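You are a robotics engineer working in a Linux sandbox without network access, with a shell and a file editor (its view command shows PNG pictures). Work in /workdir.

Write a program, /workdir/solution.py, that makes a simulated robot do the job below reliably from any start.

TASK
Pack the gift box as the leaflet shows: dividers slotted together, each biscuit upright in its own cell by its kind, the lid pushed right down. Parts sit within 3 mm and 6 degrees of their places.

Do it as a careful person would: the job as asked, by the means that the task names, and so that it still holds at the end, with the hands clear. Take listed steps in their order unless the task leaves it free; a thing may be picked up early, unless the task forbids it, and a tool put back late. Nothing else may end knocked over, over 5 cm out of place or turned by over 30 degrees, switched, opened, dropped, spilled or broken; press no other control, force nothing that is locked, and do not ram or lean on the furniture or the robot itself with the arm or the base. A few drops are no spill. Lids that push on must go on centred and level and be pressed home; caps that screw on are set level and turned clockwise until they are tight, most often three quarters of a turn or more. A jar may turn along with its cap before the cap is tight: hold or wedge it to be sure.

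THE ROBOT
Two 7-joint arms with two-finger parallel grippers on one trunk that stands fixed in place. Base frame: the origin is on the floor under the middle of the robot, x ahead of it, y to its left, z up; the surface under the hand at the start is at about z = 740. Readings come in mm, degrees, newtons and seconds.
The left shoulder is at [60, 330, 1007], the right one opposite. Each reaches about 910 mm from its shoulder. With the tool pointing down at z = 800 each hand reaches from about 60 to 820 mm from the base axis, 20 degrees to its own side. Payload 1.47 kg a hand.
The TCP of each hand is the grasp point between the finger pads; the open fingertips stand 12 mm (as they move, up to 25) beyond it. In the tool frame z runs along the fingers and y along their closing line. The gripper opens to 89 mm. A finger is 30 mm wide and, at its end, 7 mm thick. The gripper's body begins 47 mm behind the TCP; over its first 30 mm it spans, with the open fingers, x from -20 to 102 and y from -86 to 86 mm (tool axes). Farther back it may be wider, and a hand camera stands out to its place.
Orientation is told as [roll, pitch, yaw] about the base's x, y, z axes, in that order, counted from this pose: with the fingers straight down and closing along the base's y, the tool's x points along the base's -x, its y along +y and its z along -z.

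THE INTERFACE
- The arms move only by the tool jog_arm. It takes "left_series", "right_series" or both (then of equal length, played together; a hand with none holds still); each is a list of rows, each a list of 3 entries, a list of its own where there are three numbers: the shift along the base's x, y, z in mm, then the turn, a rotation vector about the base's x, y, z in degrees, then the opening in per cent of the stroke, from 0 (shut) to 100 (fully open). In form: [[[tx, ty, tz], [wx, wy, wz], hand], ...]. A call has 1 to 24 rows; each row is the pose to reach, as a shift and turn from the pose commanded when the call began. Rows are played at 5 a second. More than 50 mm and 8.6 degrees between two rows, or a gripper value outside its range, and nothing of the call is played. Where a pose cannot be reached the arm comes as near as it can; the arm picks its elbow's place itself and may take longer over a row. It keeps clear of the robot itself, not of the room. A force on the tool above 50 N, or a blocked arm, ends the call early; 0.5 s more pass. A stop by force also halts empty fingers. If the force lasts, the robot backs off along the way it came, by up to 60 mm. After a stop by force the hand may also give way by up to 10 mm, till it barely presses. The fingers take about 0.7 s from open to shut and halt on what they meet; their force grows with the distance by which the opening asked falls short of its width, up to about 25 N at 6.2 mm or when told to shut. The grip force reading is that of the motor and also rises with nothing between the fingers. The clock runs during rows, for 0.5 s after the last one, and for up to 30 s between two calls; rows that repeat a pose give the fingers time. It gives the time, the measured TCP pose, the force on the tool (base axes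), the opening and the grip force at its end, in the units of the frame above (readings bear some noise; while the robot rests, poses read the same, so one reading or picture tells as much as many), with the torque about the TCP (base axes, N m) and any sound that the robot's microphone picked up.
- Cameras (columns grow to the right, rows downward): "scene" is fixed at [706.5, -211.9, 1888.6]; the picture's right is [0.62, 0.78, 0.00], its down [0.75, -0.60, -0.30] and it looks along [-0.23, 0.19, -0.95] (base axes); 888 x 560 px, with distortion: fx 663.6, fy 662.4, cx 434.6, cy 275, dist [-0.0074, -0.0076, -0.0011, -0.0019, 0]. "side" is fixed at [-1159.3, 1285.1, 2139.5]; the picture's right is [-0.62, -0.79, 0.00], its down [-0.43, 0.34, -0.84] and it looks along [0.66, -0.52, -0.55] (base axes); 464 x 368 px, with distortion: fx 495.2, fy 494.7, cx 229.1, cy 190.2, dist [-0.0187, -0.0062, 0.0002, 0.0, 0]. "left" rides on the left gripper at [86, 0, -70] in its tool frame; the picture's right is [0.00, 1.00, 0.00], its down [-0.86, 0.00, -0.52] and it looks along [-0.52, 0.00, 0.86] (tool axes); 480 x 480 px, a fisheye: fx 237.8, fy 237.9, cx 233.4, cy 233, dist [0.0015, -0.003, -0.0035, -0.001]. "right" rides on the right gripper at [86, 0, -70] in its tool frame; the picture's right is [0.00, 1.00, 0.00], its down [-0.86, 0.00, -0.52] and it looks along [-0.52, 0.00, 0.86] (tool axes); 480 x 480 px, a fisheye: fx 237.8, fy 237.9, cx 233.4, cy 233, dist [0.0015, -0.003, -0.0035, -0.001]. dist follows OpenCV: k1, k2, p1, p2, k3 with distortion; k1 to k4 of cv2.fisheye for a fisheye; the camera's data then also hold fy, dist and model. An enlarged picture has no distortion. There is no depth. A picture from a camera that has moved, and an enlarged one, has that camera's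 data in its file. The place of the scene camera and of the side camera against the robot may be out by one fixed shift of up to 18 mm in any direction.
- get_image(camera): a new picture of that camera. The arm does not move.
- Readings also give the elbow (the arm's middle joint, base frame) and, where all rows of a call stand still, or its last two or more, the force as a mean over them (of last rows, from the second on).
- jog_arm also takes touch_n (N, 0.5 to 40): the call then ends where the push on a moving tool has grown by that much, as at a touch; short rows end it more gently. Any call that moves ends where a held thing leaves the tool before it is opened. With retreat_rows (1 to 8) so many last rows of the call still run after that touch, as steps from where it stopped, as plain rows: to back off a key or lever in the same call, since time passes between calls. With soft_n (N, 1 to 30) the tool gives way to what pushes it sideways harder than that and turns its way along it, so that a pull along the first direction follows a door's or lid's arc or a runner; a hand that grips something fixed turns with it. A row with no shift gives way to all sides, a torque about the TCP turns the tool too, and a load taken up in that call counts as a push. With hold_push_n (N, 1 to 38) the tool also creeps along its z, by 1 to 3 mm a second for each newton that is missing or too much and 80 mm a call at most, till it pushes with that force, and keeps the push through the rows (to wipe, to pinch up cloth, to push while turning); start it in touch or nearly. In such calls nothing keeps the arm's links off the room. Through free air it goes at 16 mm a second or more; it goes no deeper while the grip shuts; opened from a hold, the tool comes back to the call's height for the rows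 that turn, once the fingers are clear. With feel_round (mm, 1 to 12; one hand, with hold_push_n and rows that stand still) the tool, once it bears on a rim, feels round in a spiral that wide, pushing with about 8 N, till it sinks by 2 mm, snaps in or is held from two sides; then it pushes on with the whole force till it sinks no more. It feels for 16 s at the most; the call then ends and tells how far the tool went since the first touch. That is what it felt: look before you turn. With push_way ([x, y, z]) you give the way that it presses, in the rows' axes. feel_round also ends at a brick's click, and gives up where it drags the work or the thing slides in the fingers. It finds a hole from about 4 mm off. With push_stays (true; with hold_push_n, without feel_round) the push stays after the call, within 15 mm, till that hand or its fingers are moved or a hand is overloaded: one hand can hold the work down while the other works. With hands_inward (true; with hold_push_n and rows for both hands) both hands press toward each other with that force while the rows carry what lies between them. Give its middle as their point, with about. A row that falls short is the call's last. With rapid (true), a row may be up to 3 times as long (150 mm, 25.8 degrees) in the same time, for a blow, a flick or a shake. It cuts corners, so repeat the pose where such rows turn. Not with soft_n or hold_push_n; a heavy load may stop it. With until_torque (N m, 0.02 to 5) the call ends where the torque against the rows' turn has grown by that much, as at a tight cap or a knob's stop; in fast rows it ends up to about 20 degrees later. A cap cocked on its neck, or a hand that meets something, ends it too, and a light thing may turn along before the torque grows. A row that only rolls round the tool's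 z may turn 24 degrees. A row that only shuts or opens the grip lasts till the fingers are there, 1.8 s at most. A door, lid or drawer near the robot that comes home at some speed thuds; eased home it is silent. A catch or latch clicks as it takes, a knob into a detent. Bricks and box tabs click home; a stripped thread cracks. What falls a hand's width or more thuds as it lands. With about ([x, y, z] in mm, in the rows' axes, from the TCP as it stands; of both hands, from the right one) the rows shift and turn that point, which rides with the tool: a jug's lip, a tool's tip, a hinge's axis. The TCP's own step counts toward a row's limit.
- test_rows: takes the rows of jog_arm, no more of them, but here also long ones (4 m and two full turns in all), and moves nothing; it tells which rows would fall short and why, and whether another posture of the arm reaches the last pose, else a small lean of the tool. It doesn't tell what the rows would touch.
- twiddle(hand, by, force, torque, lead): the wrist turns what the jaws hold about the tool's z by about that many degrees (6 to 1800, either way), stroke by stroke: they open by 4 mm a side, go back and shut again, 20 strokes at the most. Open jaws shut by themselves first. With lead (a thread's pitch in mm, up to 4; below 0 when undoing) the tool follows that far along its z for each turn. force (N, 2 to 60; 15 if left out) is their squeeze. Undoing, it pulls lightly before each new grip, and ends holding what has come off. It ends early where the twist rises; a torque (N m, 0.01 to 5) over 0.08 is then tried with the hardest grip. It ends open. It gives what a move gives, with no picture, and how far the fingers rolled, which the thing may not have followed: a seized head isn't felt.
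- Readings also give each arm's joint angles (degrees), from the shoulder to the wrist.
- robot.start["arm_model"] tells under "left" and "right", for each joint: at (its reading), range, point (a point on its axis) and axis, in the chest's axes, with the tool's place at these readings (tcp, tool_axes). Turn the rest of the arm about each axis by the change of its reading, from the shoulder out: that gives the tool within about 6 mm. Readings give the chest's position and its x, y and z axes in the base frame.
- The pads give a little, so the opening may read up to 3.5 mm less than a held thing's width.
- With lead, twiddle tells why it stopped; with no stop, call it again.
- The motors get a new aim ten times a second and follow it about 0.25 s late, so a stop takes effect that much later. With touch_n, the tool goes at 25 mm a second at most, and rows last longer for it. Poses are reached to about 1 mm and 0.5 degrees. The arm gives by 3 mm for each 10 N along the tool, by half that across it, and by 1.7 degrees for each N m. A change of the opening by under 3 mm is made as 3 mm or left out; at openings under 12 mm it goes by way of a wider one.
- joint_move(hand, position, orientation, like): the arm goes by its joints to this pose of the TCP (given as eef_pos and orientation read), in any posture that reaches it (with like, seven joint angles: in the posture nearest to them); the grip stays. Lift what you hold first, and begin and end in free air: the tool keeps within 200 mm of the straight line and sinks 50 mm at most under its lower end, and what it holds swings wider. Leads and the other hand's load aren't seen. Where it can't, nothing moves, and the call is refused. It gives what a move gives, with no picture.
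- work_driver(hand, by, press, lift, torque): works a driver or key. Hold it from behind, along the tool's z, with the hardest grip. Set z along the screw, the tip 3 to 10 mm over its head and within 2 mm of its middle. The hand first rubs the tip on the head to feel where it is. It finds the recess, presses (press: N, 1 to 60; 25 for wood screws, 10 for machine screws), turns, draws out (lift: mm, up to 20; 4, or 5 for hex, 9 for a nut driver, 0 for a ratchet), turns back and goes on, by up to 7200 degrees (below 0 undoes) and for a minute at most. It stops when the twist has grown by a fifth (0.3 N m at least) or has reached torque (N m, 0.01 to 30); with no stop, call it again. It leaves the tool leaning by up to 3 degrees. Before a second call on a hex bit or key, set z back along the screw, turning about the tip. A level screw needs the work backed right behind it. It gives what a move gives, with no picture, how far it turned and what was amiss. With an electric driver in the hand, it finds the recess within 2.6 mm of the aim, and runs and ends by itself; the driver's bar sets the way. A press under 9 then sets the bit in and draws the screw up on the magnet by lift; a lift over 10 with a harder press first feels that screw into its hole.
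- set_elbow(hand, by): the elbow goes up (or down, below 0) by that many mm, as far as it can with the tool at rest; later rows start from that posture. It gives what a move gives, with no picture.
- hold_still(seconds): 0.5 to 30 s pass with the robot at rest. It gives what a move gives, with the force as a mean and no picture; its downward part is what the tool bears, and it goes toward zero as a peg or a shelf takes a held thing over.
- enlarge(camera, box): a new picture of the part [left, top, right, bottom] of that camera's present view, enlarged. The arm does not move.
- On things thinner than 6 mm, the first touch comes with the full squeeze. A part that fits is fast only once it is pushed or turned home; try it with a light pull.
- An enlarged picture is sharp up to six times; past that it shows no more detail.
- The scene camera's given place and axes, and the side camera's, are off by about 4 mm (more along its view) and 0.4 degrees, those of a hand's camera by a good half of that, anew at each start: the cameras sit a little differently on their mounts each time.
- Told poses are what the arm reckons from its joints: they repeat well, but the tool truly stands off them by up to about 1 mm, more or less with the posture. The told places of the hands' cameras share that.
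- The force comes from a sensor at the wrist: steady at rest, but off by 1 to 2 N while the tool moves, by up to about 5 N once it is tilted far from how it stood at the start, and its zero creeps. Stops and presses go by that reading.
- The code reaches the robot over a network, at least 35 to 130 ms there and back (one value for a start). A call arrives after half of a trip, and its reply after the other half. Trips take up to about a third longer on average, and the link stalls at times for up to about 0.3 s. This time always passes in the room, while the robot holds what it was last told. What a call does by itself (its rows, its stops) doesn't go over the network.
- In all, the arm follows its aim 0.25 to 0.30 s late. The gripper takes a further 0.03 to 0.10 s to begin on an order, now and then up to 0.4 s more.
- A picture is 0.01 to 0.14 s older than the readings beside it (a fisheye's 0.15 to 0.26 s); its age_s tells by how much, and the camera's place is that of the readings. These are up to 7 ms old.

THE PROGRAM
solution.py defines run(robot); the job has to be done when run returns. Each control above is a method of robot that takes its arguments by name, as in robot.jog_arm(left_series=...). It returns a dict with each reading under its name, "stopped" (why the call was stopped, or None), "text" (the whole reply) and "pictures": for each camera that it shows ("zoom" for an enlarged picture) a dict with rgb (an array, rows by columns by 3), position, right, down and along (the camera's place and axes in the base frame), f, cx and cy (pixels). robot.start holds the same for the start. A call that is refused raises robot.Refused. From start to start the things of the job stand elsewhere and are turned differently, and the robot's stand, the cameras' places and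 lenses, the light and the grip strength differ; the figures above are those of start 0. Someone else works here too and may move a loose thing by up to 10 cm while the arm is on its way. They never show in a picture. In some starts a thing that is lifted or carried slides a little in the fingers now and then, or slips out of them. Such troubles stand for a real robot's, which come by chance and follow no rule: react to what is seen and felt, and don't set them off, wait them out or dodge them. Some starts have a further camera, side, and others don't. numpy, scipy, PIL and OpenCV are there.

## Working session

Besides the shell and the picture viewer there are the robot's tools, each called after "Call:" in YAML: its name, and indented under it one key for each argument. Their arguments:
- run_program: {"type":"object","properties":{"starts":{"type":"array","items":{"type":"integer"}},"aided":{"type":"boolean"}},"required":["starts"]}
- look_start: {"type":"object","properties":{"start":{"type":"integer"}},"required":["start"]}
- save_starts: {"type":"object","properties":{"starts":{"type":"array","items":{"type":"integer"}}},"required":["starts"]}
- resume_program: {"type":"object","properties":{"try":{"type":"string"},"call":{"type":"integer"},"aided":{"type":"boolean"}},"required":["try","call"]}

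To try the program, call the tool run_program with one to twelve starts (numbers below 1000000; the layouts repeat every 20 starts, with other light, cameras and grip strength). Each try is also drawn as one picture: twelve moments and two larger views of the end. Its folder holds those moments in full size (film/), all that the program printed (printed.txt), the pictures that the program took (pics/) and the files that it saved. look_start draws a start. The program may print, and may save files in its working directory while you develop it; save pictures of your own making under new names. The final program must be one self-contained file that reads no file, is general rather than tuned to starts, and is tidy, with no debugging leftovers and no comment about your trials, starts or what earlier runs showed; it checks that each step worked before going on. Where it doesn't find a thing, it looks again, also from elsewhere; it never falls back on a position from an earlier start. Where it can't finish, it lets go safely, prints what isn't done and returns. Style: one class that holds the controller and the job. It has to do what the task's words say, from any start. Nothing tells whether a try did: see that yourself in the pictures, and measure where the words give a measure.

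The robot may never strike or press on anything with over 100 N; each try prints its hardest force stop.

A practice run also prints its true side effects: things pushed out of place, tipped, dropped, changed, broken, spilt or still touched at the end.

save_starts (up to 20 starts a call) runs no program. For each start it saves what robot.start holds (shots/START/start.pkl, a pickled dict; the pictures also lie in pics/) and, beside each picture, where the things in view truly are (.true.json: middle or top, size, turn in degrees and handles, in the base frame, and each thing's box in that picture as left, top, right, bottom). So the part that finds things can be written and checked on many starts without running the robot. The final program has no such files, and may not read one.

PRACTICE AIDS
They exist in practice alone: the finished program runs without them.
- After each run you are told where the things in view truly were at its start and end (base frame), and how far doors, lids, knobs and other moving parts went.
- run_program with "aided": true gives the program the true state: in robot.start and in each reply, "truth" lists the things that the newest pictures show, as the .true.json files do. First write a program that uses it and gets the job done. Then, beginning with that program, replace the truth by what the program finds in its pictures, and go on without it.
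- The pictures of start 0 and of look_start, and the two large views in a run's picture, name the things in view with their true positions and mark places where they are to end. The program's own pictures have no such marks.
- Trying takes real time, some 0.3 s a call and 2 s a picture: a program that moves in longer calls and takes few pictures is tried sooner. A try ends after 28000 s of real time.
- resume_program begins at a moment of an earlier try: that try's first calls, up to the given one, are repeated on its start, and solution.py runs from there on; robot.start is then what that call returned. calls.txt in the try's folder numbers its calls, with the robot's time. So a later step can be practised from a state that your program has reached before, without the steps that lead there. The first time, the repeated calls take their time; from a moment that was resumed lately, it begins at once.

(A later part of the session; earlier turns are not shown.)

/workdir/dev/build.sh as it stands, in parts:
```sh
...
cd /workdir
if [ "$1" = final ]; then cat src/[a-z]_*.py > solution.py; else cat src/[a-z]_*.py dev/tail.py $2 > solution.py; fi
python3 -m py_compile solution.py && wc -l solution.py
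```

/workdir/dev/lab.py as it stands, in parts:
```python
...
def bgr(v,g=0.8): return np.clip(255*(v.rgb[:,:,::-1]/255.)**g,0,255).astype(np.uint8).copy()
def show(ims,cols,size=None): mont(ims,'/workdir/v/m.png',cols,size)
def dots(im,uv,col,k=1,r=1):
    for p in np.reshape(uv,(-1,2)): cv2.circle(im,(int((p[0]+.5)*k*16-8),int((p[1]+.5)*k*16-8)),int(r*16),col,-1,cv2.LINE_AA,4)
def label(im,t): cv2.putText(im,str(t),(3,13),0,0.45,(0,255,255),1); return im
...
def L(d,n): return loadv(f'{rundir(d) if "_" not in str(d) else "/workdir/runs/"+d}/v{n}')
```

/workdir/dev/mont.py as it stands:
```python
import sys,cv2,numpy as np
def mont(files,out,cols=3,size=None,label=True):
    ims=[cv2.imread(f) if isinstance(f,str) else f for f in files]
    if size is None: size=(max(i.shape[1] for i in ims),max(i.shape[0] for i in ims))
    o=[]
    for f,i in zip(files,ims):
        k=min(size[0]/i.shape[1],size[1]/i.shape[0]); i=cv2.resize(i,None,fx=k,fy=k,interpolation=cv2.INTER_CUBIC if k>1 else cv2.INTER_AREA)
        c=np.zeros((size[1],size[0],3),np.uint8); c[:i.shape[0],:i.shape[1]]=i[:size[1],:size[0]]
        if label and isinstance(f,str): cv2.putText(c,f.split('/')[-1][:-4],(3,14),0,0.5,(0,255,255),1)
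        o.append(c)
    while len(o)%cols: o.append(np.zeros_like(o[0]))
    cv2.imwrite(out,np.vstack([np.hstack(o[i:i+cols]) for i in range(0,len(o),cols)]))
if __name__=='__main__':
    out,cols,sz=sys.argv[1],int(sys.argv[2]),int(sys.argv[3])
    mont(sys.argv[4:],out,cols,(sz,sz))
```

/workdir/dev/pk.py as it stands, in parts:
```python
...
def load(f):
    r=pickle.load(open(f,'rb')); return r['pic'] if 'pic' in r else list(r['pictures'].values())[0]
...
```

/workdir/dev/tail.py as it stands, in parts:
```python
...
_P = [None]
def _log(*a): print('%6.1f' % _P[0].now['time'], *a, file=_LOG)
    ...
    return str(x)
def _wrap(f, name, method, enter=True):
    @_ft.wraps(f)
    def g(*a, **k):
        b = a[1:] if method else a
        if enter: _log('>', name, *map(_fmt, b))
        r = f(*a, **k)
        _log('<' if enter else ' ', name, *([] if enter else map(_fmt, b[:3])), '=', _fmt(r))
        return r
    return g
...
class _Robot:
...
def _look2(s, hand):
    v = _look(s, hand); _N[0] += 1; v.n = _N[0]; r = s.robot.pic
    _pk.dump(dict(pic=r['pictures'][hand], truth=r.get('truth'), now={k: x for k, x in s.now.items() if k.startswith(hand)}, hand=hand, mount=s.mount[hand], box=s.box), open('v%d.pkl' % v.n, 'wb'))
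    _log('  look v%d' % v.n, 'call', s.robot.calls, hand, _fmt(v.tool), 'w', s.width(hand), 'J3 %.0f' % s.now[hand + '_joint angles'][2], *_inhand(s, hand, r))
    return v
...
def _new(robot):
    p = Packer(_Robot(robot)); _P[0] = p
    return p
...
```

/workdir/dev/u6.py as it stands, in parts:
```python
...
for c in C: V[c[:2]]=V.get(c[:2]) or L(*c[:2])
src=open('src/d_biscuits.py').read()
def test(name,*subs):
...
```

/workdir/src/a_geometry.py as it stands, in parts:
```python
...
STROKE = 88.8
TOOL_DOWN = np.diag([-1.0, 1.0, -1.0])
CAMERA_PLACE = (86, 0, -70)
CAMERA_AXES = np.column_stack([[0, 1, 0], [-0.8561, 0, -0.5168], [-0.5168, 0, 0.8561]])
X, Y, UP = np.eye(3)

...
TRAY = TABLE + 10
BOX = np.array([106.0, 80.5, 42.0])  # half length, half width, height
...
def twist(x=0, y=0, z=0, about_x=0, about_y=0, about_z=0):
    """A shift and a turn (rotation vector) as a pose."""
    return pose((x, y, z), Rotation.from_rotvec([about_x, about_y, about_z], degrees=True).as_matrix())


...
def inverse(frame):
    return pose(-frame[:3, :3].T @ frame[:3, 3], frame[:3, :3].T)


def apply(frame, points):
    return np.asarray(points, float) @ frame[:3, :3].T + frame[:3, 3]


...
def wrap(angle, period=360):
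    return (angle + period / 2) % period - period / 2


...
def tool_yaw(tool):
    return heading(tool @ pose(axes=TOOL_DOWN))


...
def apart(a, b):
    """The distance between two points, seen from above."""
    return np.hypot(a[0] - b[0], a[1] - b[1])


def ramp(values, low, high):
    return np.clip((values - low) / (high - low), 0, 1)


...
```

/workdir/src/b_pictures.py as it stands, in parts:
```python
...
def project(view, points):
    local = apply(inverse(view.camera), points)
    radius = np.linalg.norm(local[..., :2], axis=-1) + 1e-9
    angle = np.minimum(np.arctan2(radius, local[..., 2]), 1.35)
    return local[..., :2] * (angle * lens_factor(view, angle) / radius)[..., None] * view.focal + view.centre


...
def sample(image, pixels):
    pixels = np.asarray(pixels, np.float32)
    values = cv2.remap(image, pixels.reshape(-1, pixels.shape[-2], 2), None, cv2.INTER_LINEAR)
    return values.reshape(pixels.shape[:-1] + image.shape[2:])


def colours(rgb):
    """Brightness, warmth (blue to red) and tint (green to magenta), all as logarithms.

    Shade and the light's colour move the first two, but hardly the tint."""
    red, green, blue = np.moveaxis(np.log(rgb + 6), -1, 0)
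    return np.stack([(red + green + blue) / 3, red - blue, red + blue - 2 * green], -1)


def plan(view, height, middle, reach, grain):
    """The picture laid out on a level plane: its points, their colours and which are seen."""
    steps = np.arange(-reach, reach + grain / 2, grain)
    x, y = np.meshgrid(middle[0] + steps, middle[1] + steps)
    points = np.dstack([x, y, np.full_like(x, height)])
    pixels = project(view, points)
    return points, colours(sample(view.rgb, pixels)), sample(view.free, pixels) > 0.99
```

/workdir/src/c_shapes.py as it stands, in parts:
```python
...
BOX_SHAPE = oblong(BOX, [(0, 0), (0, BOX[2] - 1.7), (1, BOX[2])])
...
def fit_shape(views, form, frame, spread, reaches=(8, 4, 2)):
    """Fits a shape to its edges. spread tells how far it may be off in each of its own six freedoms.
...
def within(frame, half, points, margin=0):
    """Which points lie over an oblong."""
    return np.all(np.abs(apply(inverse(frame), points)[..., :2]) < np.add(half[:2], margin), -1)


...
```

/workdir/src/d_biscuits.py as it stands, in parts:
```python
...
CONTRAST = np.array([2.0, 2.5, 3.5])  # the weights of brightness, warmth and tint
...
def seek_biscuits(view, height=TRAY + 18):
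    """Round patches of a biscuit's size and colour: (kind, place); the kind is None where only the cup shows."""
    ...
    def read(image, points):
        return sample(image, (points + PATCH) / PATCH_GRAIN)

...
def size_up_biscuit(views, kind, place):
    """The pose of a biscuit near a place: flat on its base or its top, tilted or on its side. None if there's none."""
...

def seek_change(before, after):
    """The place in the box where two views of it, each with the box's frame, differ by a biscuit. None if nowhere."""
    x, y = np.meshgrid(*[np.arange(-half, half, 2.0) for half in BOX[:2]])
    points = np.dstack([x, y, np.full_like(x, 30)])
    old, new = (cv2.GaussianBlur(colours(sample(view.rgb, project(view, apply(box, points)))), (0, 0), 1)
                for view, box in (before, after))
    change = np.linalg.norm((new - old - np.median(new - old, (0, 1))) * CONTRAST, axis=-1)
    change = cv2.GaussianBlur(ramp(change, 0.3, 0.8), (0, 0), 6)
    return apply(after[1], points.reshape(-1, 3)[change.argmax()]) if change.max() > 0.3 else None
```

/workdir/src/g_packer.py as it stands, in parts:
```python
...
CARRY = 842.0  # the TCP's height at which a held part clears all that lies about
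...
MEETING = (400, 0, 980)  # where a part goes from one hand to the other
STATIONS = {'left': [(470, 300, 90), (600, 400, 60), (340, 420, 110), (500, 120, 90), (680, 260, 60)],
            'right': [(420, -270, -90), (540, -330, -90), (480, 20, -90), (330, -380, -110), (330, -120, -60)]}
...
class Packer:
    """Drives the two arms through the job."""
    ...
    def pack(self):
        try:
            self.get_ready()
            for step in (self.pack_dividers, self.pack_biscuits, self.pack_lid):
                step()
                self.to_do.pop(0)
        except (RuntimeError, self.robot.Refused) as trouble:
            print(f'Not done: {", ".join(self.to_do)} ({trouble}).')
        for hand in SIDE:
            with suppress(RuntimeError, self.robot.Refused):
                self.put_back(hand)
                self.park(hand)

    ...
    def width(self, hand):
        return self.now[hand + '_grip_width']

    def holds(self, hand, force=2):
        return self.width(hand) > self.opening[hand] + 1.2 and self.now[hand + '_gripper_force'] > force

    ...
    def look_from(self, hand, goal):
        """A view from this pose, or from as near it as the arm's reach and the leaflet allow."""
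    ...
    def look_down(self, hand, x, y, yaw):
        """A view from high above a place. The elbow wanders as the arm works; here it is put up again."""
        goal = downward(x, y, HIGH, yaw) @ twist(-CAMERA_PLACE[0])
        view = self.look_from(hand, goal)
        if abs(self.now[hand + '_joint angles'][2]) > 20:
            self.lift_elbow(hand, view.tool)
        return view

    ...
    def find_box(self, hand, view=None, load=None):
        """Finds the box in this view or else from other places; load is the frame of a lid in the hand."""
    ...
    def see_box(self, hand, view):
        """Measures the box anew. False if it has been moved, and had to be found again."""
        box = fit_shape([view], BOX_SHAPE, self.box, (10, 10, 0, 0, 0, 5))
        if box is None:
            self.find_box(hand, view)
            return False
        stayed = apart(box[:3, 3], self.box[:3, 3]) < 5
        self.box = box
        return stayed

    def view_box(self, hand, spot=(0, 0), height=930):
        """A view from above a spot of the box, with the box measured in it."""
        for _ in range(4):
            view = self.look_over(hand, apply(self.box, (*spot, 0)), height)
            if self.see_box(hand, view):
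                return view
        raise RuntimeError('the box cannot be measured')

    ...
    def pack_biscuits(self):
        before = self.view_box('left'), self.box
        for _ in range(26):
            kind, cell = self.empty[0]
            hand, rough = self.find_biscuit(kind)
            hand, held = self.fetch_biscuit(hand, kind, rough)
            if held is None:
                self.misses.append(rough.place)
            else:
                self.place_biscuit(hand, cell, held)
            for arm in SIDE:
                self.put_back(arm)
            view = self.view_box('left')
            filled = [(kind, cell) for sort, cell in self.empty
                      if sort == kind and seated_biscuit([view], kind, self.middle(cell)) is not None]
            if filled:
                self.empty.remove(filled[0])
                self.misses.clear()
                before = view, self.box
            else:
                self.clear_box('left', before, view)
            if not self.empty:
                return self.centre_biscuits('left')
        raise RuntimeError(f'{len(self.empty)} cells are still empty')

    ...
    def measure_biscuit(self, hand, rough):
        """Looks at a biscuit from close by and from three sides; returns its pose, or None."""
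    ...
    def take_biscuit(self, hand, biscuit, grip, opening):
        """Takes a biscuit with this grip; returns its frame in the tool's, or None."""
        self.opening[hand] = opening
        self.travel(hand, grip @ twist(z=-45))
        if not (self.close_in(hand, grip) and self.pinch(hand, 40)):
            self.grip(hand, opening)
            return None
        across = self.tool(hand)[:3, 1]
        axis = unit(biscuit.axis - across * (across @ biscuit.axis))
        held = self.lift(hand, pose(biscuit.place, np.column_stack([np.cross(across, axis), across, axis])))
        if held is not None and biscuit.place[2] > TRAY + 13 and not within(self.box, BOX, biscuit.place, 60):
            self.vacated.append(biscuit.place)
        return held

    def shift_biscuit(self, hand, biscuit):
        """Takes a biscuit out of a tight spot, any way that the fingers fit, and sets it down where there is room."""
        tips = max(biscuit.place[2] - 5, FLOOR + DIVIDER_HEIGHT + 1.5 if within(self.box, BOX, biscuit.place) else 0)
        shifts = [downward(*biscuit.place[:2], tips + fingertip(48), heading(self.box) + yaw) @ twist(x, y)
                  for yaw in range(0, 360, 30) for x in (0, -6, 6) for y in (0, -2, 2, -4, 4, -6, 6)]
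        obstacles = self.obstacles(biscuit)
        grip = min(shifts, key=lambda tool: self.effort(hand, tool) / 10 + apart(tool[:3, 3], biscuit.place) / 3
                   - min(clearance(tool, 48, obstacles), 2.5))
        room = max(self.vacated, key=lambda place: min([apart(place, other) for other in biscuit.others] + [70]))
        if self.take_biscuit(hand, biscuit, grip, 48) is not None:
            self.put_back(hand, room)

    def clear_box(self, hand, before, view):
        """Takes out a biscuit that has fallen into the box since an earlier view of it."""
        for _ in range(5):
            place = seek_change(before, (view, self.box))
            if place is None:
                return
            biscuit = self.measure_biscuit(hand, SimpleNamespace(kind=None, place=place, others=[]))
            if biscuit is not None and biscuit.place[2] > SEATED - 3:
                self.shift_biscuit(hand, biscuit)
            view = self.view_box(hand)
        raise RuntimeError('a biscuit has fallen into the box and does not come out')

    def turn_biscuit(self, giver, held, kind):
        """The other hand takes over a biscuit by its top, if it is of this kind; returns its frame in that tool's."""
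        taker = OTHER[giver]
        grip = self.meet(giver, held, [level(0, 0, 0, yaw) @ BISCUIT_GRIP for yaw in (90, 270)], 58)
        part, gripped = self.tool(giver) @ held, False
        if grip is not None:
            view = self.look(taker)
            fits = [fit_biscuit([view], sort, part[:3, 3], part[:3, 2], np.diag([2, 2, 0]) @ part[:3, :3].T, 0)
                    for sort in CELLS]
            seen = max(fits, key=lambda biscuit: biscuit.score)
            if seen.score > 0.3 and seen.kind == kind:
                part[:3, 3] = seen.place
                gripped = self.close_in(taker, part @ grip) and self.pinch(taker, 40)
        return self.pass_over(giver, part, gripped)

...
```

```bash
cd /workdir && python3 - <<'E'
exec(open('/workdir/dev/lab.py').read())
import os,re
# regression: overviews, all biscuits
tot=miss=wrong=false=0; errs=[]
t0=time.time()
for r in ['022_start60','022_start61','022_start62','022_start63','022_start65','022_start67','022_start68','022_start70','022_start71','022_start73','022_start75','022_start77','021_start46']:
    fs=sorted(int(f[1:-4]) for f in os.listdir('runs/'+r) if re.match(r'v\d+\.pkl',f))
    k=0
    for n in fs:
        d=pickle.load(open(f'runs/{r}/v{n}.pkl','rb'))
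        if d['hand']!='left' or d['now']['left_eef_pos'][2]<1040 or n<12: continue
        k+=1
        if k%6!=1: continue
        v=L(r,n); box=d['box']
        P=[(s,p) for s,p in seek_biscuits(v) if not within(box,BOX,p) and p[0]>170]
        T=[t for t in v.truth if 'bisc' in t['name'] and not within(box,BOX,t['centre'])]
        out=[]
        for t in T:
            m=[(s,p) for s,p in P if apart(p,t['centre'])<16]
            tot+=1
            if not m: miss+=1; out.append('MISS %s %s t%s'%(t['name'][:4],t['centre'],t['tilt']))
            elif m[0][0] is None: out.append('none %s t%s'%(t['name'][:4],t['tilt']))
            elif m[0][0] not in t['name']: wrong+=1; out.append('WRONG %s %s t%s'%(t['name'][:4],m[0][0],t['tilt']))
        ex=[(s,p) for s,p in P if not any(apart(p,t['centre'])<16 for t in T)]
        print(r[-2:],n,len(T),out,[(str(s)[:4],p[:2].round().tolist()) for s,p in ex])
print(tot,miss,wrong,time.time()-t0)
E
```

```text
60 31 10 [] [('vani', [746.0, 180.0]), ('None', [230.0, 196.0]), ('choc', [716.0, 196.0]), ('choc', [782.0, 200.0]), ('choc', [726.0, 222.0]), ('None', [224.0, 262.0]), ('None', [698.0, 292.0]), ('vani', [650.0, 348.0]), ('choc', [582.0, 422.0])]
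60 75 5 [] [('vani', [746.0, 179.0]), ('None', [230.0, 197.0]), ('choc', [716.0, 197.0]), ('choc', [780.0, 201.0]), ('choc', [724.0, 223.0]), ('choc', [840.0, 255.0]), ('None', [696.0, 291.0]), ('vani', [648.0, 347.0])]
61 31 10 [] [('choc', [688.0, 198.0]), ('choc', [804.0, 216.0]), ('None', [672.0, 270.0]), ('vani', [712.0, 412.0]), ('choc', [546.0, 472.0])]
61 75 5 [] [('choc', [687.0, 199.0]), ('choc', [805.0, 217.0]), ('None', [675.0, 273.0]), ('vani', [713.0, 413.0])]
62 31 10 [] [('vani', [727.0, 203.0]), ('choc', [755.0, 231.0]), ('choc', [701.0, 243.0]), ('vani', [849.0, 281.0]), ('choc', [803.0, 289.0]), ('None', [667.0, 311.0]), ('vani', [609.0, 401.0]), ('choc', [577.0, 469.0])]
62 52 8 ['MISS vani [426.0, 384.0, 766.0] t0'] [('vani', [743.0, 3.0]), ('choc', [823.0, 33.0]), ('choc', [773.0, 37.0]), ('vani', [865.0, 45.0]), ('choc', [899.0, 67.0]), ('choc', [829.0, 77.0]), ('vani', [843.0, 169.0]), ('choc', [739.0, 173.0]), ('choc', [699.0, 183.0]), ('vani', [877.0, 189.0]), ('vani', [727.0, 215.0]), ('choc', [701.0, 245.0]), ('choc', [751.0, 255.0]), ('vani', [827.0, 279.0]), ('None', [665.0, 301.0]), ('vani', [839.0, 349.0])]
62 66 8 ['MISS pist [323.0, 249.0, 766.0] t0', 'MISS pist [427.0, 256.0, 766.0] t0'] [('choc', [889.0, 160.0]), ('choc', [999.0, 170.0]), ('vani', [719.0, 196.0]), ('choc', [697.0, 198.0]), ('choc', [899.0, 220.0]), ('choc', [699.0, 240.0]), ('None', [673.0, 312.0]), ('None', [843.0, 334.0]), ('vani', [607.0, 400.0])]
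62 76 8 ['MISS choc [285.0, 474.0, 762.0] t29', 'MISS vani [350.0, 385.0, 766.0] t0'] [('vani', [743.0, 4.0]), ('choc', [823.0, 34.0]), ('choc', [773.0, 38.0]), ('choc', [717.0, 46.0]), ('choc', [899.0, 68.0]), ('choc', [829.0, 78.0]), ('vani', [843.0, 168.0]), ('choc', [741.0, 174.0]), ('choc', [699.0, 182.0]), ('vani', [877.0, 190.0]), ('vani', [727.0, 216.0]), ('choc', [701.0, 246.0]), ('choc', [751.0, 256.0]), ('None', [667.0, 304.0]), ('choc', [797.0, 326.0]), ('vani', [839.0, 350.0])]
62 90 8 ['MISS pist [323.0, 249.0, 766.0] t0', 'MISS pist [427.0, 256.0, 766.0] t0'] [('choc', [891.0, 161.0]), ('choc', [1001.0, 169.0]), ('vani', [721.0, 197.0]), ('choc', [699.0, 201.0]), ('choc', [901.0, 223.0]), ('choc', [701.0, 239.0]), ('None', [673.0, 311.0]), ('None', [845.0, 335.0]), ('vani', [609.0, 401.0])]
62 100 8 ['MISS choc [285.0, 474.0, 762.0] t29', 'MISS vani [350.0, 385.0, 766.0] t0'] [('vani', [744.0, 5.0]), ('choc', [824.0, 33.0]), ('choc', [774.0, 39.0]), ('choc', [718.0, 47.0]), ('vani', [866.0, 47.0]), ('choc', [900.0, 69.0]), ('choc', [832.0, 79.0]), ('vani', [846.0, 169.0]), ('choc', [742.0, 175.0]), ('choc', [700.0, 183.0]), ('vani', [878.0, 191.0]), ('vani', [728.0, 217.0]), ('choc', [702.0, 245.0]), ('choc', [752.0, 257.0]), ('vani', [828.0, 281.0]), ('None', [666.0, 303.0]), ('vani', [840.0, 351.0])]
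62 114 8 ['MISS pist [323.0, 249.0, 766.0] t0', 'MISS pist [427.0, 256.0, 766.0] t0'] [('choc', [891.0, 160.0]), ('choc', [1001.0, 168.0]), ('choc', [895.0, 190.0]), ('vani', [721.0, 196.0]), ('choc', [699.0, 200.0]), ('choc', [901.0, 222.0]), ('choc', [701.0, 240.0]), ('None', [673.0, 312.0]), ('None', [845.0, 334.0]), ('vani', [609.0, 400.0])]
62 124 8 ['MISS choc [285.0, 474.0, 762.0] t29'] [('vani', [743.0, 5.0]), ('choc', [823.0, 33.0]), ('choc', [773.0, 37.0]), ('choc', [715.0, 47.0]), ('choc', [899.0, 69.0]), ('choc', [829.0, 77.0]), ('vani', [843.0, 169.0]), ('choc', [741.0, 173.0]), ('choc', [699.0, 183.0]), ('vani', [877.0, 189.0]), ('vani', [727.0, 215.0]), ('choc', [701.0, 245.0]), ('choc', [751.0, 255.0]), ('vani', [827.0, 281.0]), ('None', [667.0, 303.0]), ('vani', [839.0, 349.0]), ('vani', [609.0, 405.0])]
63 32 10 ['MISS pist [256.0, 94.0, 766.0] t0', 'MISS pist [432.0, 133.0, 766.0] t0', 'MISS pist [525.0, 121.0, 766.0] t0'] [('None', [656.0, 183.0]), ('vani', [524.0, 189.0]), ('choc', [534.0, 259.0])]
70 33 10 ['MISS pist [705.0, 136.0, 761.0] t22'] [('None', [229.0, 200.0]), ('vani', [695.0, 296.0]), ('choc', [717.0, 362.0]), ('choc', [197.0, 434.0])]
70 58 8 ['MISS pist [429.0, 169.0, 766.0] t0', 'MISS vani [530.0, 270.0, 766.0] t0', 'MISS pist [525.0, 160.0, 766.0] t0', 'MISS pist [597.0, 159.0, 766.0] t0', 'MISS vani [603.0, 290.0, 766.0] t0', 'MISS pist [705.0, 136.0, 761.0] t22'] [('choc', [212.0, 228.0]), ('None', [208.0, 370.0]), ('choc', [186.0, 444.0]), ('None', [292.0, 446.0])]
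70 72 8 ['MISS pist [705.0, 136.0, 761.0] t22'] [('choc', [293.0, 165.0]), ('vani', [693.0, 297.0]), ('choc', [195.0, 435.0])]
70 83 8 ['MISS vani [451.0, 290.0, 766.0] t0', 'MISS pist [429.0, 169.0, 766.0] t0', 'MISS vani [530.0, 270.0, 766.0] t0', 'MISS pist [525.0, 160.0, 766.0] t0', 'MISS pist [597.0, 159.0, 766.0] t0', 'MISS vani [603.0, 290.0, 766.0] t0', 'MISS pist [723.0, 124.0, 756.0] t0'] [('choc', [212.0, 228.0]), ('None', [208.0, 370.0]), ('choc', [186.0, 444.0]), ('None', [292.0, 446.0])]
70 98 8 ['MISS pist [723.0, 124.0, 756.0] t0'] [('vani', [693.0, 296.0]), ('choc', [197.0, 434.0])]
70 109 8 ['MISS pist [429.0, 169.0, 766.0] t0', 'MISS vani [530.0, 270.0, 766.0] t0', 'MISS pist [525.0, 160.0, 766.0] t0', 'MISS pist [597.0, 159.0, 766.0] t0', 'MISS vani [603.0, 290.0, 766.0] t0', 'MISS pist [723.0, 124.0, 756.0] t0'] [('choc', [211.0, 226.0]), ('None', [207.0, 370.0]), ('None', [291.0, 446.0])]
75 32 10 ['MISS pist [298.0, 137.0, 761.0] t23', 'none choc t180'] [('None', [225.0, 201.0]), ('vani', [585.0, 271.0]), ('choc', [561.0, 371.0])]
75 54 8 ['MISS pist [298.0, 137.0, 761.0] t22', 'MISS pist [381.0, 164.0, 766.0] t0', 'MISS pist [467.0, 195.0, 766.0] t0', 'MISS vani [486.0, 286.0, 766.0] t0', 'none choc t180', 'MISS pist [588.0, 179.0, 766.0] t0'] [('None', [211.0, 370.0]), ('None', [247.0, 532.0])]
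75 68 8 ['MISS pist [298.0, 137.0, 761.0] t22', 'none choc t180'] [('None', [229.0, 196.0]), ('vani', [587.0, 270.0])]
75 90 5 ['MISS pist [298.0, 137.0, 761.0] t22'] [('vani', [585.0, 269.0])]
75 125 1 ['MISS pist [298.0, 137.0, 761.0] t22'] [('None', [227.0, 199.0])]
46 32 10 ['none pist t180', 'none pist t180'] [('None', [227.0, 200.0]), ('vani', [779.0, 202.0]), ('choc', [747.0, 218.0]), ('choc', [819.0, 224.0]), ('choc', [757.0, 244.0]), ('None', [727.0, 310.0]), ('vani', [653.0, 330.0]), ('choc', [645.0, 424.0])]
46 68 5 ['none pist t180', 'MISS pist [647.0, 138.0, 756.0] t180'] [('choc', [741.0, 192.0]), ('None', [229.0, 198.0]), ('vani', [781.0, 200.0]), ('choc', [749.0, 216.0]), ('choc', [821.0, 222.0]), ('choc', [759.0, 242.0]), ('None', [729.0, 310.0]), ('vani', [655.0, 328.0])]
46 94 2 ['MISS pist [392.0, 140.0, 756.0] t180', 'MISS pist [647.0, 138.0, 756.0] t180'] [('None', [204.0, 373.0]), ('None', [286.0, 447.0])]
205 49 0 14.984354972839355
```

```bash
cd /workdir && cat > dev/w1.py <<'E'
exec(open('/workdir/dev/lab.py').read())
ims=[]
for a in sys.argv[2:]:
    r,n=a.split(':'); v=L(r,n); im=bgr(v); im[v.free<0.5]//=2
    for s,p in seek_biscuits(v): dots(im,project(v,[p]),(0,255,255),1,2)
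    for t in v.truth or []:
        if 'bisc' in t['name']: dots(im,project(v,[t['centre']]),(0,0,255),1,1)
    ims.append(label(im[:400],a))
show(ims,int(sys.argv[1]))
E
python3 dev/w1.py 3 022_start75:32 022_start70:33 022_start63:32 021_start46:94 022_start62:66 022_start62:76
```

```text
(no output)
```

View /workdir/v/m.png

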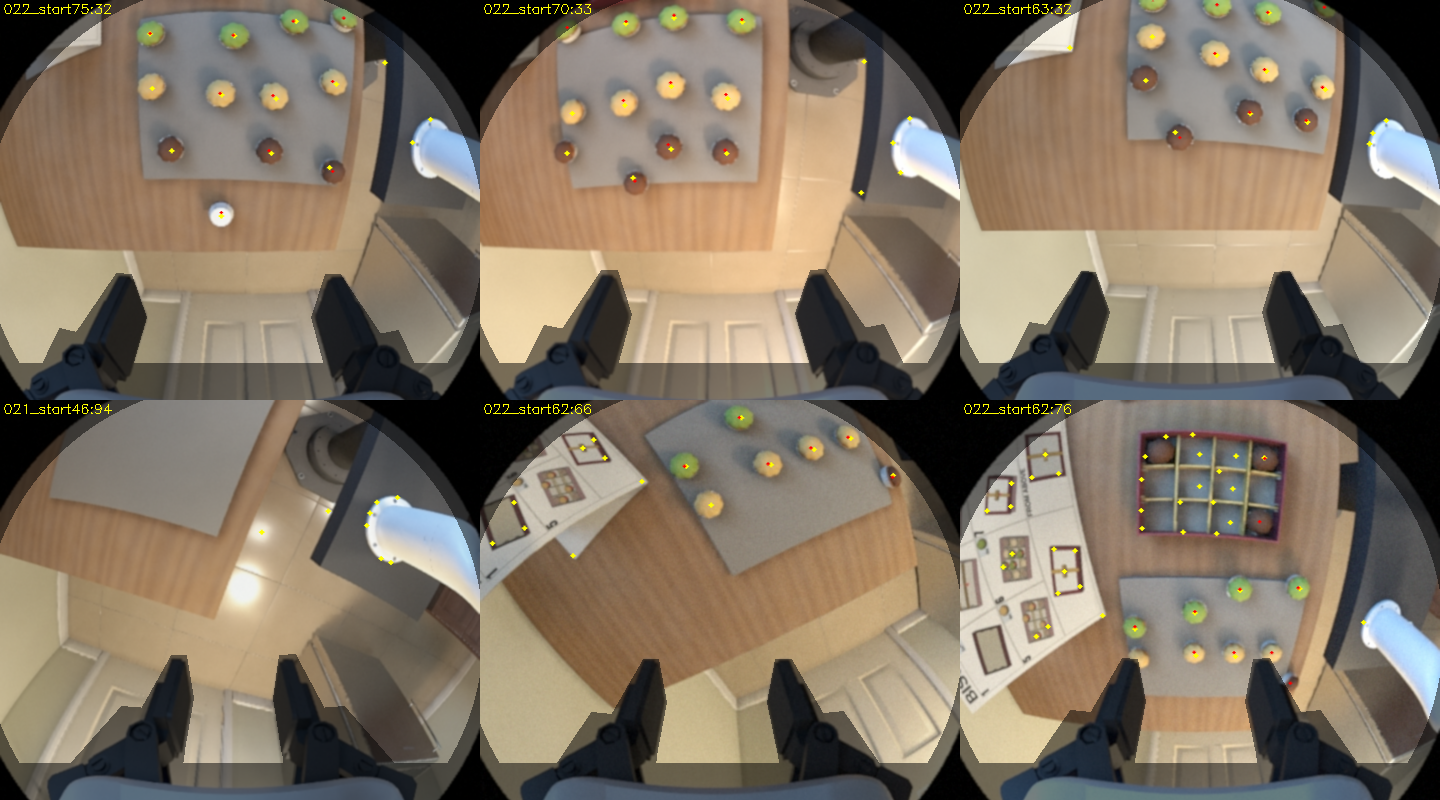

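```bash
cd /workdir && sed -i "s/'left': \[(470, 300, 90), (600, 400, 60), (340, 420, 110), (500, 120, 90), (680, 260, 60)\]/'left': [(470, 240, 90), (620, 330, 60), (340, 380, 110), (500, 60, 90), (680, 160, 60)]/" src/g_packer.py && grep -n "STATIONS = " src/g_packer.py && python3 - <<'E'
exec(open('/workdir/dev/lab.py').read())
import os,re
t0=time.time()
for r,n in [('022_start62',76),('022_start62',31),('022_start62',121),('022_start75',32),('021_start46',32),('022_start70',33),('022_start60',31),('022_start63',32)]:
    v=L(r,n); box=pickle.load(open(f'runs/{r}/v{n}.pkl','rb'))['box']
    o=[]
    for s,p in seek_biscuits(v):
        if within(box,BOX,p) or p[0]<170: continue
        t=min([t for t in v.truth if 'bisc' in t['name']],key=lambda t:apart(p,t['centre'])); true=apart(p,t['centre'])<16
        if not true and p[0]>640: continue
        b=size_up_biscuit([v],s,p)
        if b is not None:
            ray=b.place-v.eye; q=v.eye+ray*(TRAY+14-v.eye[2])/ray[2]
        o.append('%s%s:%s'%('' if true else 'F',str(s)[0],'-' if b is None else '%.2f'%b.score+('/%.0f'%apart(q,t['centre']) if true else '')))
    print(r[-2:],n,' '.join(o))
print(time.time()-t0)
E
grep -h "view_box\|look v" runs/022_start60/log.txt | awk '{print $1,$3,$6,$7,$8,$9,$10}' | sed -n 30,62p
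```

```text
9:STATIONS = {'left': [(470, 240, 90), (620, 330, 60), (340, 380, 110), (500, 60, 90), (680, 160, 60)],
62 76 p:0.81/1 p:0.76/1 p:0.73/2 p:0.72/3 v:0.41/2 v:0.48/4
62 31 p:0.77/1 p:0.82/1 p:0.82/1 p:0.81/2 v:0.52/1 v:0.49/1 v:0.53/1 Fv:0.50 c:0.46/5 Fc:0.43 c:0.51/1 c:0.50/1
62 121 p:0.77/1 p:0.81/1 p:0.81/1 p:0.81/2 v:0.47/0 v:0.51/1 v:0.51/1 Fv:0.53 c:0.45/5
75 32 p:0.79/2 p:0.81/1 p:0.84/1 FN:0.42 v:0.60/3 Fv:0.66 v:0.61/1 v:0.62/2 Fc:0.56 c:0.63/1 c:0.54/1 N:0.67/4
46 32 N:0.60/9 N:0.76/9 FN:- p:0.84/1 p:0.83/2 v:0.59/2 v:0.57/2 v:0.59/2 c:0.49/3 c:0.55/3 c:0.46/3
70 33 p:0.79/4 p:0.82/3 p:0.79/2 FN:- v:0.57/4 v:0.56/3 v:0.54/5 c:0.54/4 c:0.59/3 c:0.45/5 Fc:-
60 31 FN:0.50 p:0.85/2 p:0.85/2 FN:- p:0.85/3 p:0.84/0 v:0.59/2 v:0.59/1 v:0.55/1 Fc:0.50 c:0.57/3 c:0.57/2 c:0.56/4
63 32 p:0.77/1 Fv:0.67 v:0.61/0 v:0.59/1 v:0.53/1 Fc:0.58 c:0.63/0 c:0.61/1 c:0.54/0
96.28966641426086
171.6 v30 right T(571.0 50.9 837.5|-48.9 t0.1)
179.4 v31 left T(470.7 385.8 1059.8|89.9 t0.3)
182.4 v32 left T(419.1 434.2 828.8|100.6 t0.4)
184.3 v33 left T(597.1 466.9 827.4|100.6 t0.2)
185.7 v34 left T(508.1 451.1 818.9|100.6 t0.3)
197.6 v35 left T(554.0 143.9 836.9|41.0 t0.0)
204.4 v36 left T(572.2 93.2 930.6|41.2 t0.1)
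207.8 v37 left T(470.0 385.1 1059.4|89.9 t0.1)
210.7 v38 left T(340.8 434.6 830.4|100.6 t0.4)
213.3 v39 left T(518.0 468.5 829.9|100.6 t0.2)
214.8 v40 left T(429.2 451.1 820.5|100.6 t0.2)
227.0 v41 left T(622.4 68.2 835.6|41.0 t0.3)
233.9 v42 left T(571.8 91.3 929.8|41.0 t0.3)
236.7 v43 left T(469.6 386.6 1059.5|89.9 t0.3)
239.5 v44 left T(496.1 421.7 833.2|90.8 t0.1)
241.1 v45 left T(676.0 424.2 832.2|90.2 t0.3)
242.6 v46 left T(585.4 422.9 823.0|90.8 t0.3)
254.8 v47 left T(439.0 42.9 835.2|40.7 t0.1)
261.4 v48 left T(573.1 92.9 930.1|41.2 t0.3)
264.3 v49 left T(469.1 385.6 1059.8|90.1 t0.2)
267.5 v50 left T(247.1 449.0 822.8|110.4 t0.2)
269.3 v51 left T(416.7 513.2 823.1|110.8 t0.1)
270.8 v52 left T(331.5 481.6 812.5|110.8 t0.2)
283.6 v53 left T(507.3 -33.4 836.6|41.2 t0.1)
290.2 v54 left T(572.0 92.2 930.2|41.0 t0.4)
293.0 v55 left T(469.7 385.7 1060.2|89.9 t0.1)
295.7 v56 left T(413.4 357.5 852.3|90.4 t0.2)
297.3 v57 left T(592.6 359.6 852.4|90.9 t0.3)
298.8 v58 left T(502.5 359.3 842.8|90.5 t0.3)
309.1 v59 left T(562.2 192.7 835.2|53.8 t0.3)
313.4 v60 left T(572.5 92.3 930.6|41.2 t0.1)
315.4 v61 left T(588.8 175.0 873.3|90.2 t0.1)
316.7 v62 left T(499.5 175.5 874.0|90.0 t0.3)
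```

```bash
cd /workdir && cat > dev/w2.py <<'E'
exec(open('/workdir/dev/lab.py').read())
import os,re
def chg(before,after):
    x, y = np.meshgrid(*[np.arange(-half, half, 2.0) for half in BOX[:2]])
    points = np.dstack([x, y, np.full_like(x, 30)])
    old, new = (cv2.GaussianBlur(colours(sample(view.rgb, project(view, apply(box, points)))), (0, 0), 1) for view, box in (before, after))
    change = np.linalg.norm((new - old - np.median(new - old, (0, 1))) * CONTRAST, axis=-1)
    change = cv2.GaussianBlur(ramp(change, 0.3, 0.8), (0, 0), 6)
    return change.max(), points.reshape(-1, 3)[change.argmax()][:2]
for r in sys.argv[1:]:
    fs=sorted(int(f[1:-4]) for f in os.listdir('runs/'+r) if re.match(r'v\d+\.pkl',f))
    prev=None; o=[]
    for n in fs:
        d=pickle.load(open(f'runs/{r}/v{n}.pkl','rb'))
        if d['hand']!='left' or abs(d['now']['left_eef_pos'][2]-930)>2 or n<25: continue
        v=L(r,n); box=fit_shape([v],BOX_SHAPE,d['box'],(10,10,0,0,0,5))
        if box is None: continue
        if prev is not None:
            c,p=chg(prev,(v,box)); o.append('%d:%.2f(%d,%d)%s'%(n,c,*p,'*' if abs(wrap(tool_yaw(v.tool)-tool_yaw(prev[0].tool)))>20 else ''))
        prev=(v,box)
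    print(r[-2:],' '.join(o))
E
python3 dev/w2.py 022_start60 022_start61 022_start62 022_start75 021_start46 022_start70
```

```text
60 42:0.90(78,-50) 48:0.89(-74,61) 54:0.82(-74,-46) 60:0.93(76,0) 70:0.97(-80,0)* 80:0.90(16,53) 90:0.97(74,31)* 100:0.97(104,-28)*
61 42:0.90(80,-50) 48:0.92(-74,55) 54:0.86(-72,-48) 60:0.91(22,57) 70:0.95(82,0)
62 42:0.94(86,-58) 48:0.86(-72,51) 56:0.12(-64,79) 64:0.13(-106,27) 72:0.06(-106,-22) 80:0.24(94,79) 88:0.84(-40,-80)* 96:0.77(-50,79)* 104:0.67(-94,79)* 112:0.76(-6,79)* 120:0.76(-6,79)*
75 45:0.86(74,-48) 51:0.98(-82,59)* 59:0.74(-106,-66)* 67:0.12(90,-80) 83:0.91(76,3) 89:0.91(-76,1) 95:0.94(24,65)* 101:0.90(-26,-50) 107:0.94(-26,53) 113:0.92(24,-50) 118:0.70(-106,61)* 124:0.92(26,1) 133:0.91(-26,1)
46 43:0.83(74,-48) 49:0.96(-88,61) 55:0.96(-74,-80)* 61:0.90(76,0) 67:0.92(-76,1) 73:0.97(24,63)* 79:0.91(-24,-50) 85:0.93(-24,53) 91:0.93(24,-52)
70 44:0.89(78,-48) 49:0.70(86,79)* 55:0.98(-70,79)* 63:0.13(58,71) 71:0.27(104,25) 80:0.33(104,-28) 88:0.24(74,-34) 96:0.13(90,35) 97:0.28(104,-28) 106:0.68(-106,79)*
```

```bash
cd /workdir && python3 - <<'E'
import re
def sub(f,a,b):
    s=open(f).read(); assert s.count(a)==1,(f,a,s.count(a)); open(f,'w').write(s.replace(a,b))
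d='src/d_biscuits.py'; g='src/g_packer.py'
s=open(d).read(); i=s.index('def seek_change')
open(d,'w').write(s[:i]+'''def seek_change(before, after):
    """The place in the box where two views of it from one pose differ by a biscuit. None if nowhere."""
    x, y = np.meshgrid(*[np.arange(8 - half, half - 8, 2.0) for half in BOX[:2]])
    points = np.dstack([x, y, np.full_like(x, 30)])
    old, new = (cv2.GaussianBlur(colours(sample(view.rgb, project(view, apply(view.box, points)))), (0, 0), 1)
                for view in (before, after))
    change = np.linalg.norm((new - old - np.median(new - old, (0, 1))) * CONTRAST, axis=-1)
    change = cv2.GaussianBlur(ramp(change, 0.3, 0.8), (0, 0), 6, borderType=cv2.BORDER_CONSTANT)
    return apply(after.box, points.reshape(-1, 3)[change.argmax()]) if change.max() > 0.4 else None
''')
sub(g,'''        box = fit_shape([view], BOX_SHAPE, self.box, (10, 10, 0, 0, 0, 5))
        if box is None:
            self.find_box(hand, view)
            return False
        stayed = apart(box[:3, 3], self.box[:3, 3]) < 5
        self.box = box
        return stayed
''','''        box = fit_shape([view], BOX_SHAPE, self.box, (10, 10, 0, 0, 0, 5))
        if box is None:
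            self.find_box(hand, view)
            return False
        stayed = apart(box[:3, 3], self.box[:3, 3]) < 5
        self.box = view.box = box
        return stayed
''')
sub(g,"        before = self.view_box('left'), self.box\n","        before = self.view_box('left')\n")
sub(g,"                before = view, self.box\n","                before = view\n")
sub(g,"self.clear_box('left', before, view)","self.clear_box('left', before)")
s=open(g).read(); i=s.index('    def clear_box'); j=s.index('    def turn_biscuit')
open(g,'w').write(s[:i]+'''    def clear_box(self, hand, before):
        """Takes out a biscuit that has fallen into the box since an earlier view of it."""
        for _ in range(6):
            view = self.look_from(hand, self.box @ inverse(before.box) @ before.tool)
            if self.see_box(hand, view):
                place = seek_change(before, view)
                biscuit = place is not None and self.measure_biscuit(hand, SimpleNamespace(kind=None, place=place, others=[]))
                if not biscuit:
                    return
                self.shift_biscuit(hand, biscuit)
        raise RuntimeError('a biscuit has fallen into the box and does not come out')

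'''+s[j:])
sub(g,'''        if held is not None and biscuit.place[2] > TRAY + 13 and not within(self.box, BOX, biscuit.place, 60):
            self.vacated.append(biscuit.place)
''','''        if held is not None and not within(self.box, BOX, biscuit.place):
            self.vacated.append(biscuit.place)
''')
sub(g,'''        room = max(self.vacated, key=lambda place: min([apart(place, other) for other in biscuit.others] + [70]))
''','''        room = max(self.vacated, key=lambda place: min([apart(place, other) for other in biscuit.others] + [70])
                   + 2 * min(place[2], TRAY + 15) - 70 * within(self.box, BOX, place, 60))
''')
sub(g,"        except (RuntimeError, self.robot.Refused) as trouble:\n","        except Exception as trouble:\n")
sub('src/a_geometry.py',"CAMERA_PLACE = (86, 0, -70)\nCAMERA_AXES = np.column_stack([[0, 1, 0], [-0.8561, 0, -0.5168], [-0.5168, 0, 0.8561]])\n","CAMERA_OFFSET = 86  # along the tool's x\n")
sub(g,"twist(-CAMERA_PLACE[0])","twist(-CAMERA_OFFSET)")
sub('dev/tail.py',"def _wrap(f, name, method, enter=True):","def _wrap(f, name, method, enter=True):\n    if isinstance(f, staticmethod): return f")
sub('dev/tail.py',"        r = f(*a, **k)\n        _log('<'","        try: r = f(*a, **k)\n        except Exception as e:\n            if name.startswith(('pack_', 'get_ready')): _log(_tb.format_exc() if not isinstance(e, RuntimeError) else 'ERROR %s' % e)\n            raise\n        _log('<'")
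sub('dev/tail.py',"box=s.box)","box=s.box, leaflet=s.leaflet, slots=list(s.slots))")
E
grep -n "CAMERA_PLACE\|CAMERA_AXES" src/* dev/lab.py
cat > dev/x_drops.py <<'E'


_BOXES = [(531,58),(475,105),(475,91),(484,-52),(452,55),(512,45),(503,29),(506,16),(430,90),(572,84),(581,-1),(535,14),(485,6),(423,53),(553,107),(537,-21),(538,48),(485,-59),(477,-34),(506,102)]
def _layout(p):
    c = [t['centre'] for t in p.now['truth'] if t['name'] == 'gift box'][0]
    return int(np.argmin([apart(c, b) for b in _BOXES]))
_PLAN = {}      # (stage, count of lifts in that stage) -> share of the carry, or -1 for the lift
_COUNT = {}
_DUE = [None]
_ga = _Robot.__getattr__
def _getattr(s, n):
    g = _ga(s, n)
    if n != 'jog_arm': return g
    def h(**k):
        p = _P[0]; hand = 'left' if 'left_series' in k else 'right'; rows = k[hand + '_series']
        if _DUE[0] is None or _DUE[0][0] != hand or not p.holds(hand) or len(rows) < 3 or 'touch_n' in k: return g(**k)
        share = _DUE[0][1]; _DUE[0] = None
        i = min(int(round(share * (len(rows) - 2))), len(rows) - 2, 20); wide = 100 * (p.width(hand) + 6) / STROKE
        k[hand + '_series'] = rows[:i] + [[*r[:2], wide] for r in rows[i:i + 2]] + [[*rows[i + 1][:2], wide], rows[i + 1]]
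        r = g(**k); r = dict(r); r['stopped'] = 'injected drop'; _log('DROP', hand, share, r[hand + '_eef_pos'])
        return r
    return h
_Robot.__getattr__ = _getattr
_lift = Packer.lift
def _lift2(s, hand, part, height=CARRY):
    stage = s.to_do[0]; c = _COUNT[stage] = _COUNT.get(stage, 0) + 1
    share = _PLAN.get((stage, c))
    if share is not None and share < 0: _DUE[0] = (hand, -share)
    r = _lift(s, hand, part, height)
    _DUE[0] = (hand, share) if share is not None and share >= 0 and r is not None else None
    return r
Packer.lift = _lift2
exec(open('/workdir/dev/plan.py').read()) if False else None
E
sed -i '$d' dev/x_drops.py
cat > dev/p_div.py <<'E'
def run(robot):
    p = _new(robot); n = _layout(p); _log('LAYOUT', n)
    plans = [{1: -0.3, 5: 0.5}, {2: -0.6, 6: -0.3}, {1: 0.3, 6: 0.8}, {2: 0.6, 5: -0.01}, {3: -0.5}, {3: 1.0}, {1: 1.0}, {4: 0.4}, {2: 0.85}, {5: 0.9}, {1: -0.01, 4: 0.15}, {4: -0.8}]
    for c, share in plans[n % 12].items(): _PLAN['dividers', c] = share
    p.pack_biscuits = p.pack_lid = lambda: None
    p.pack()
E
cat dev/x_drops.py dev/p_div.py > /tmp/extra.py && dev/build.sh dev /tmp/extra.py && python3 dev/names.py | grep -v "unused local"
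```

```text
dev/lab.py:27:    v=make_view(pic,pose(pic['position'],R)@inverse(pose(CAMERA_PLACE,CAMERA_AXES)),w,mount); v.truth=d.get('truth'); return v
1550 solution.py
unused _sys
unused _LAST
longest line 283
```

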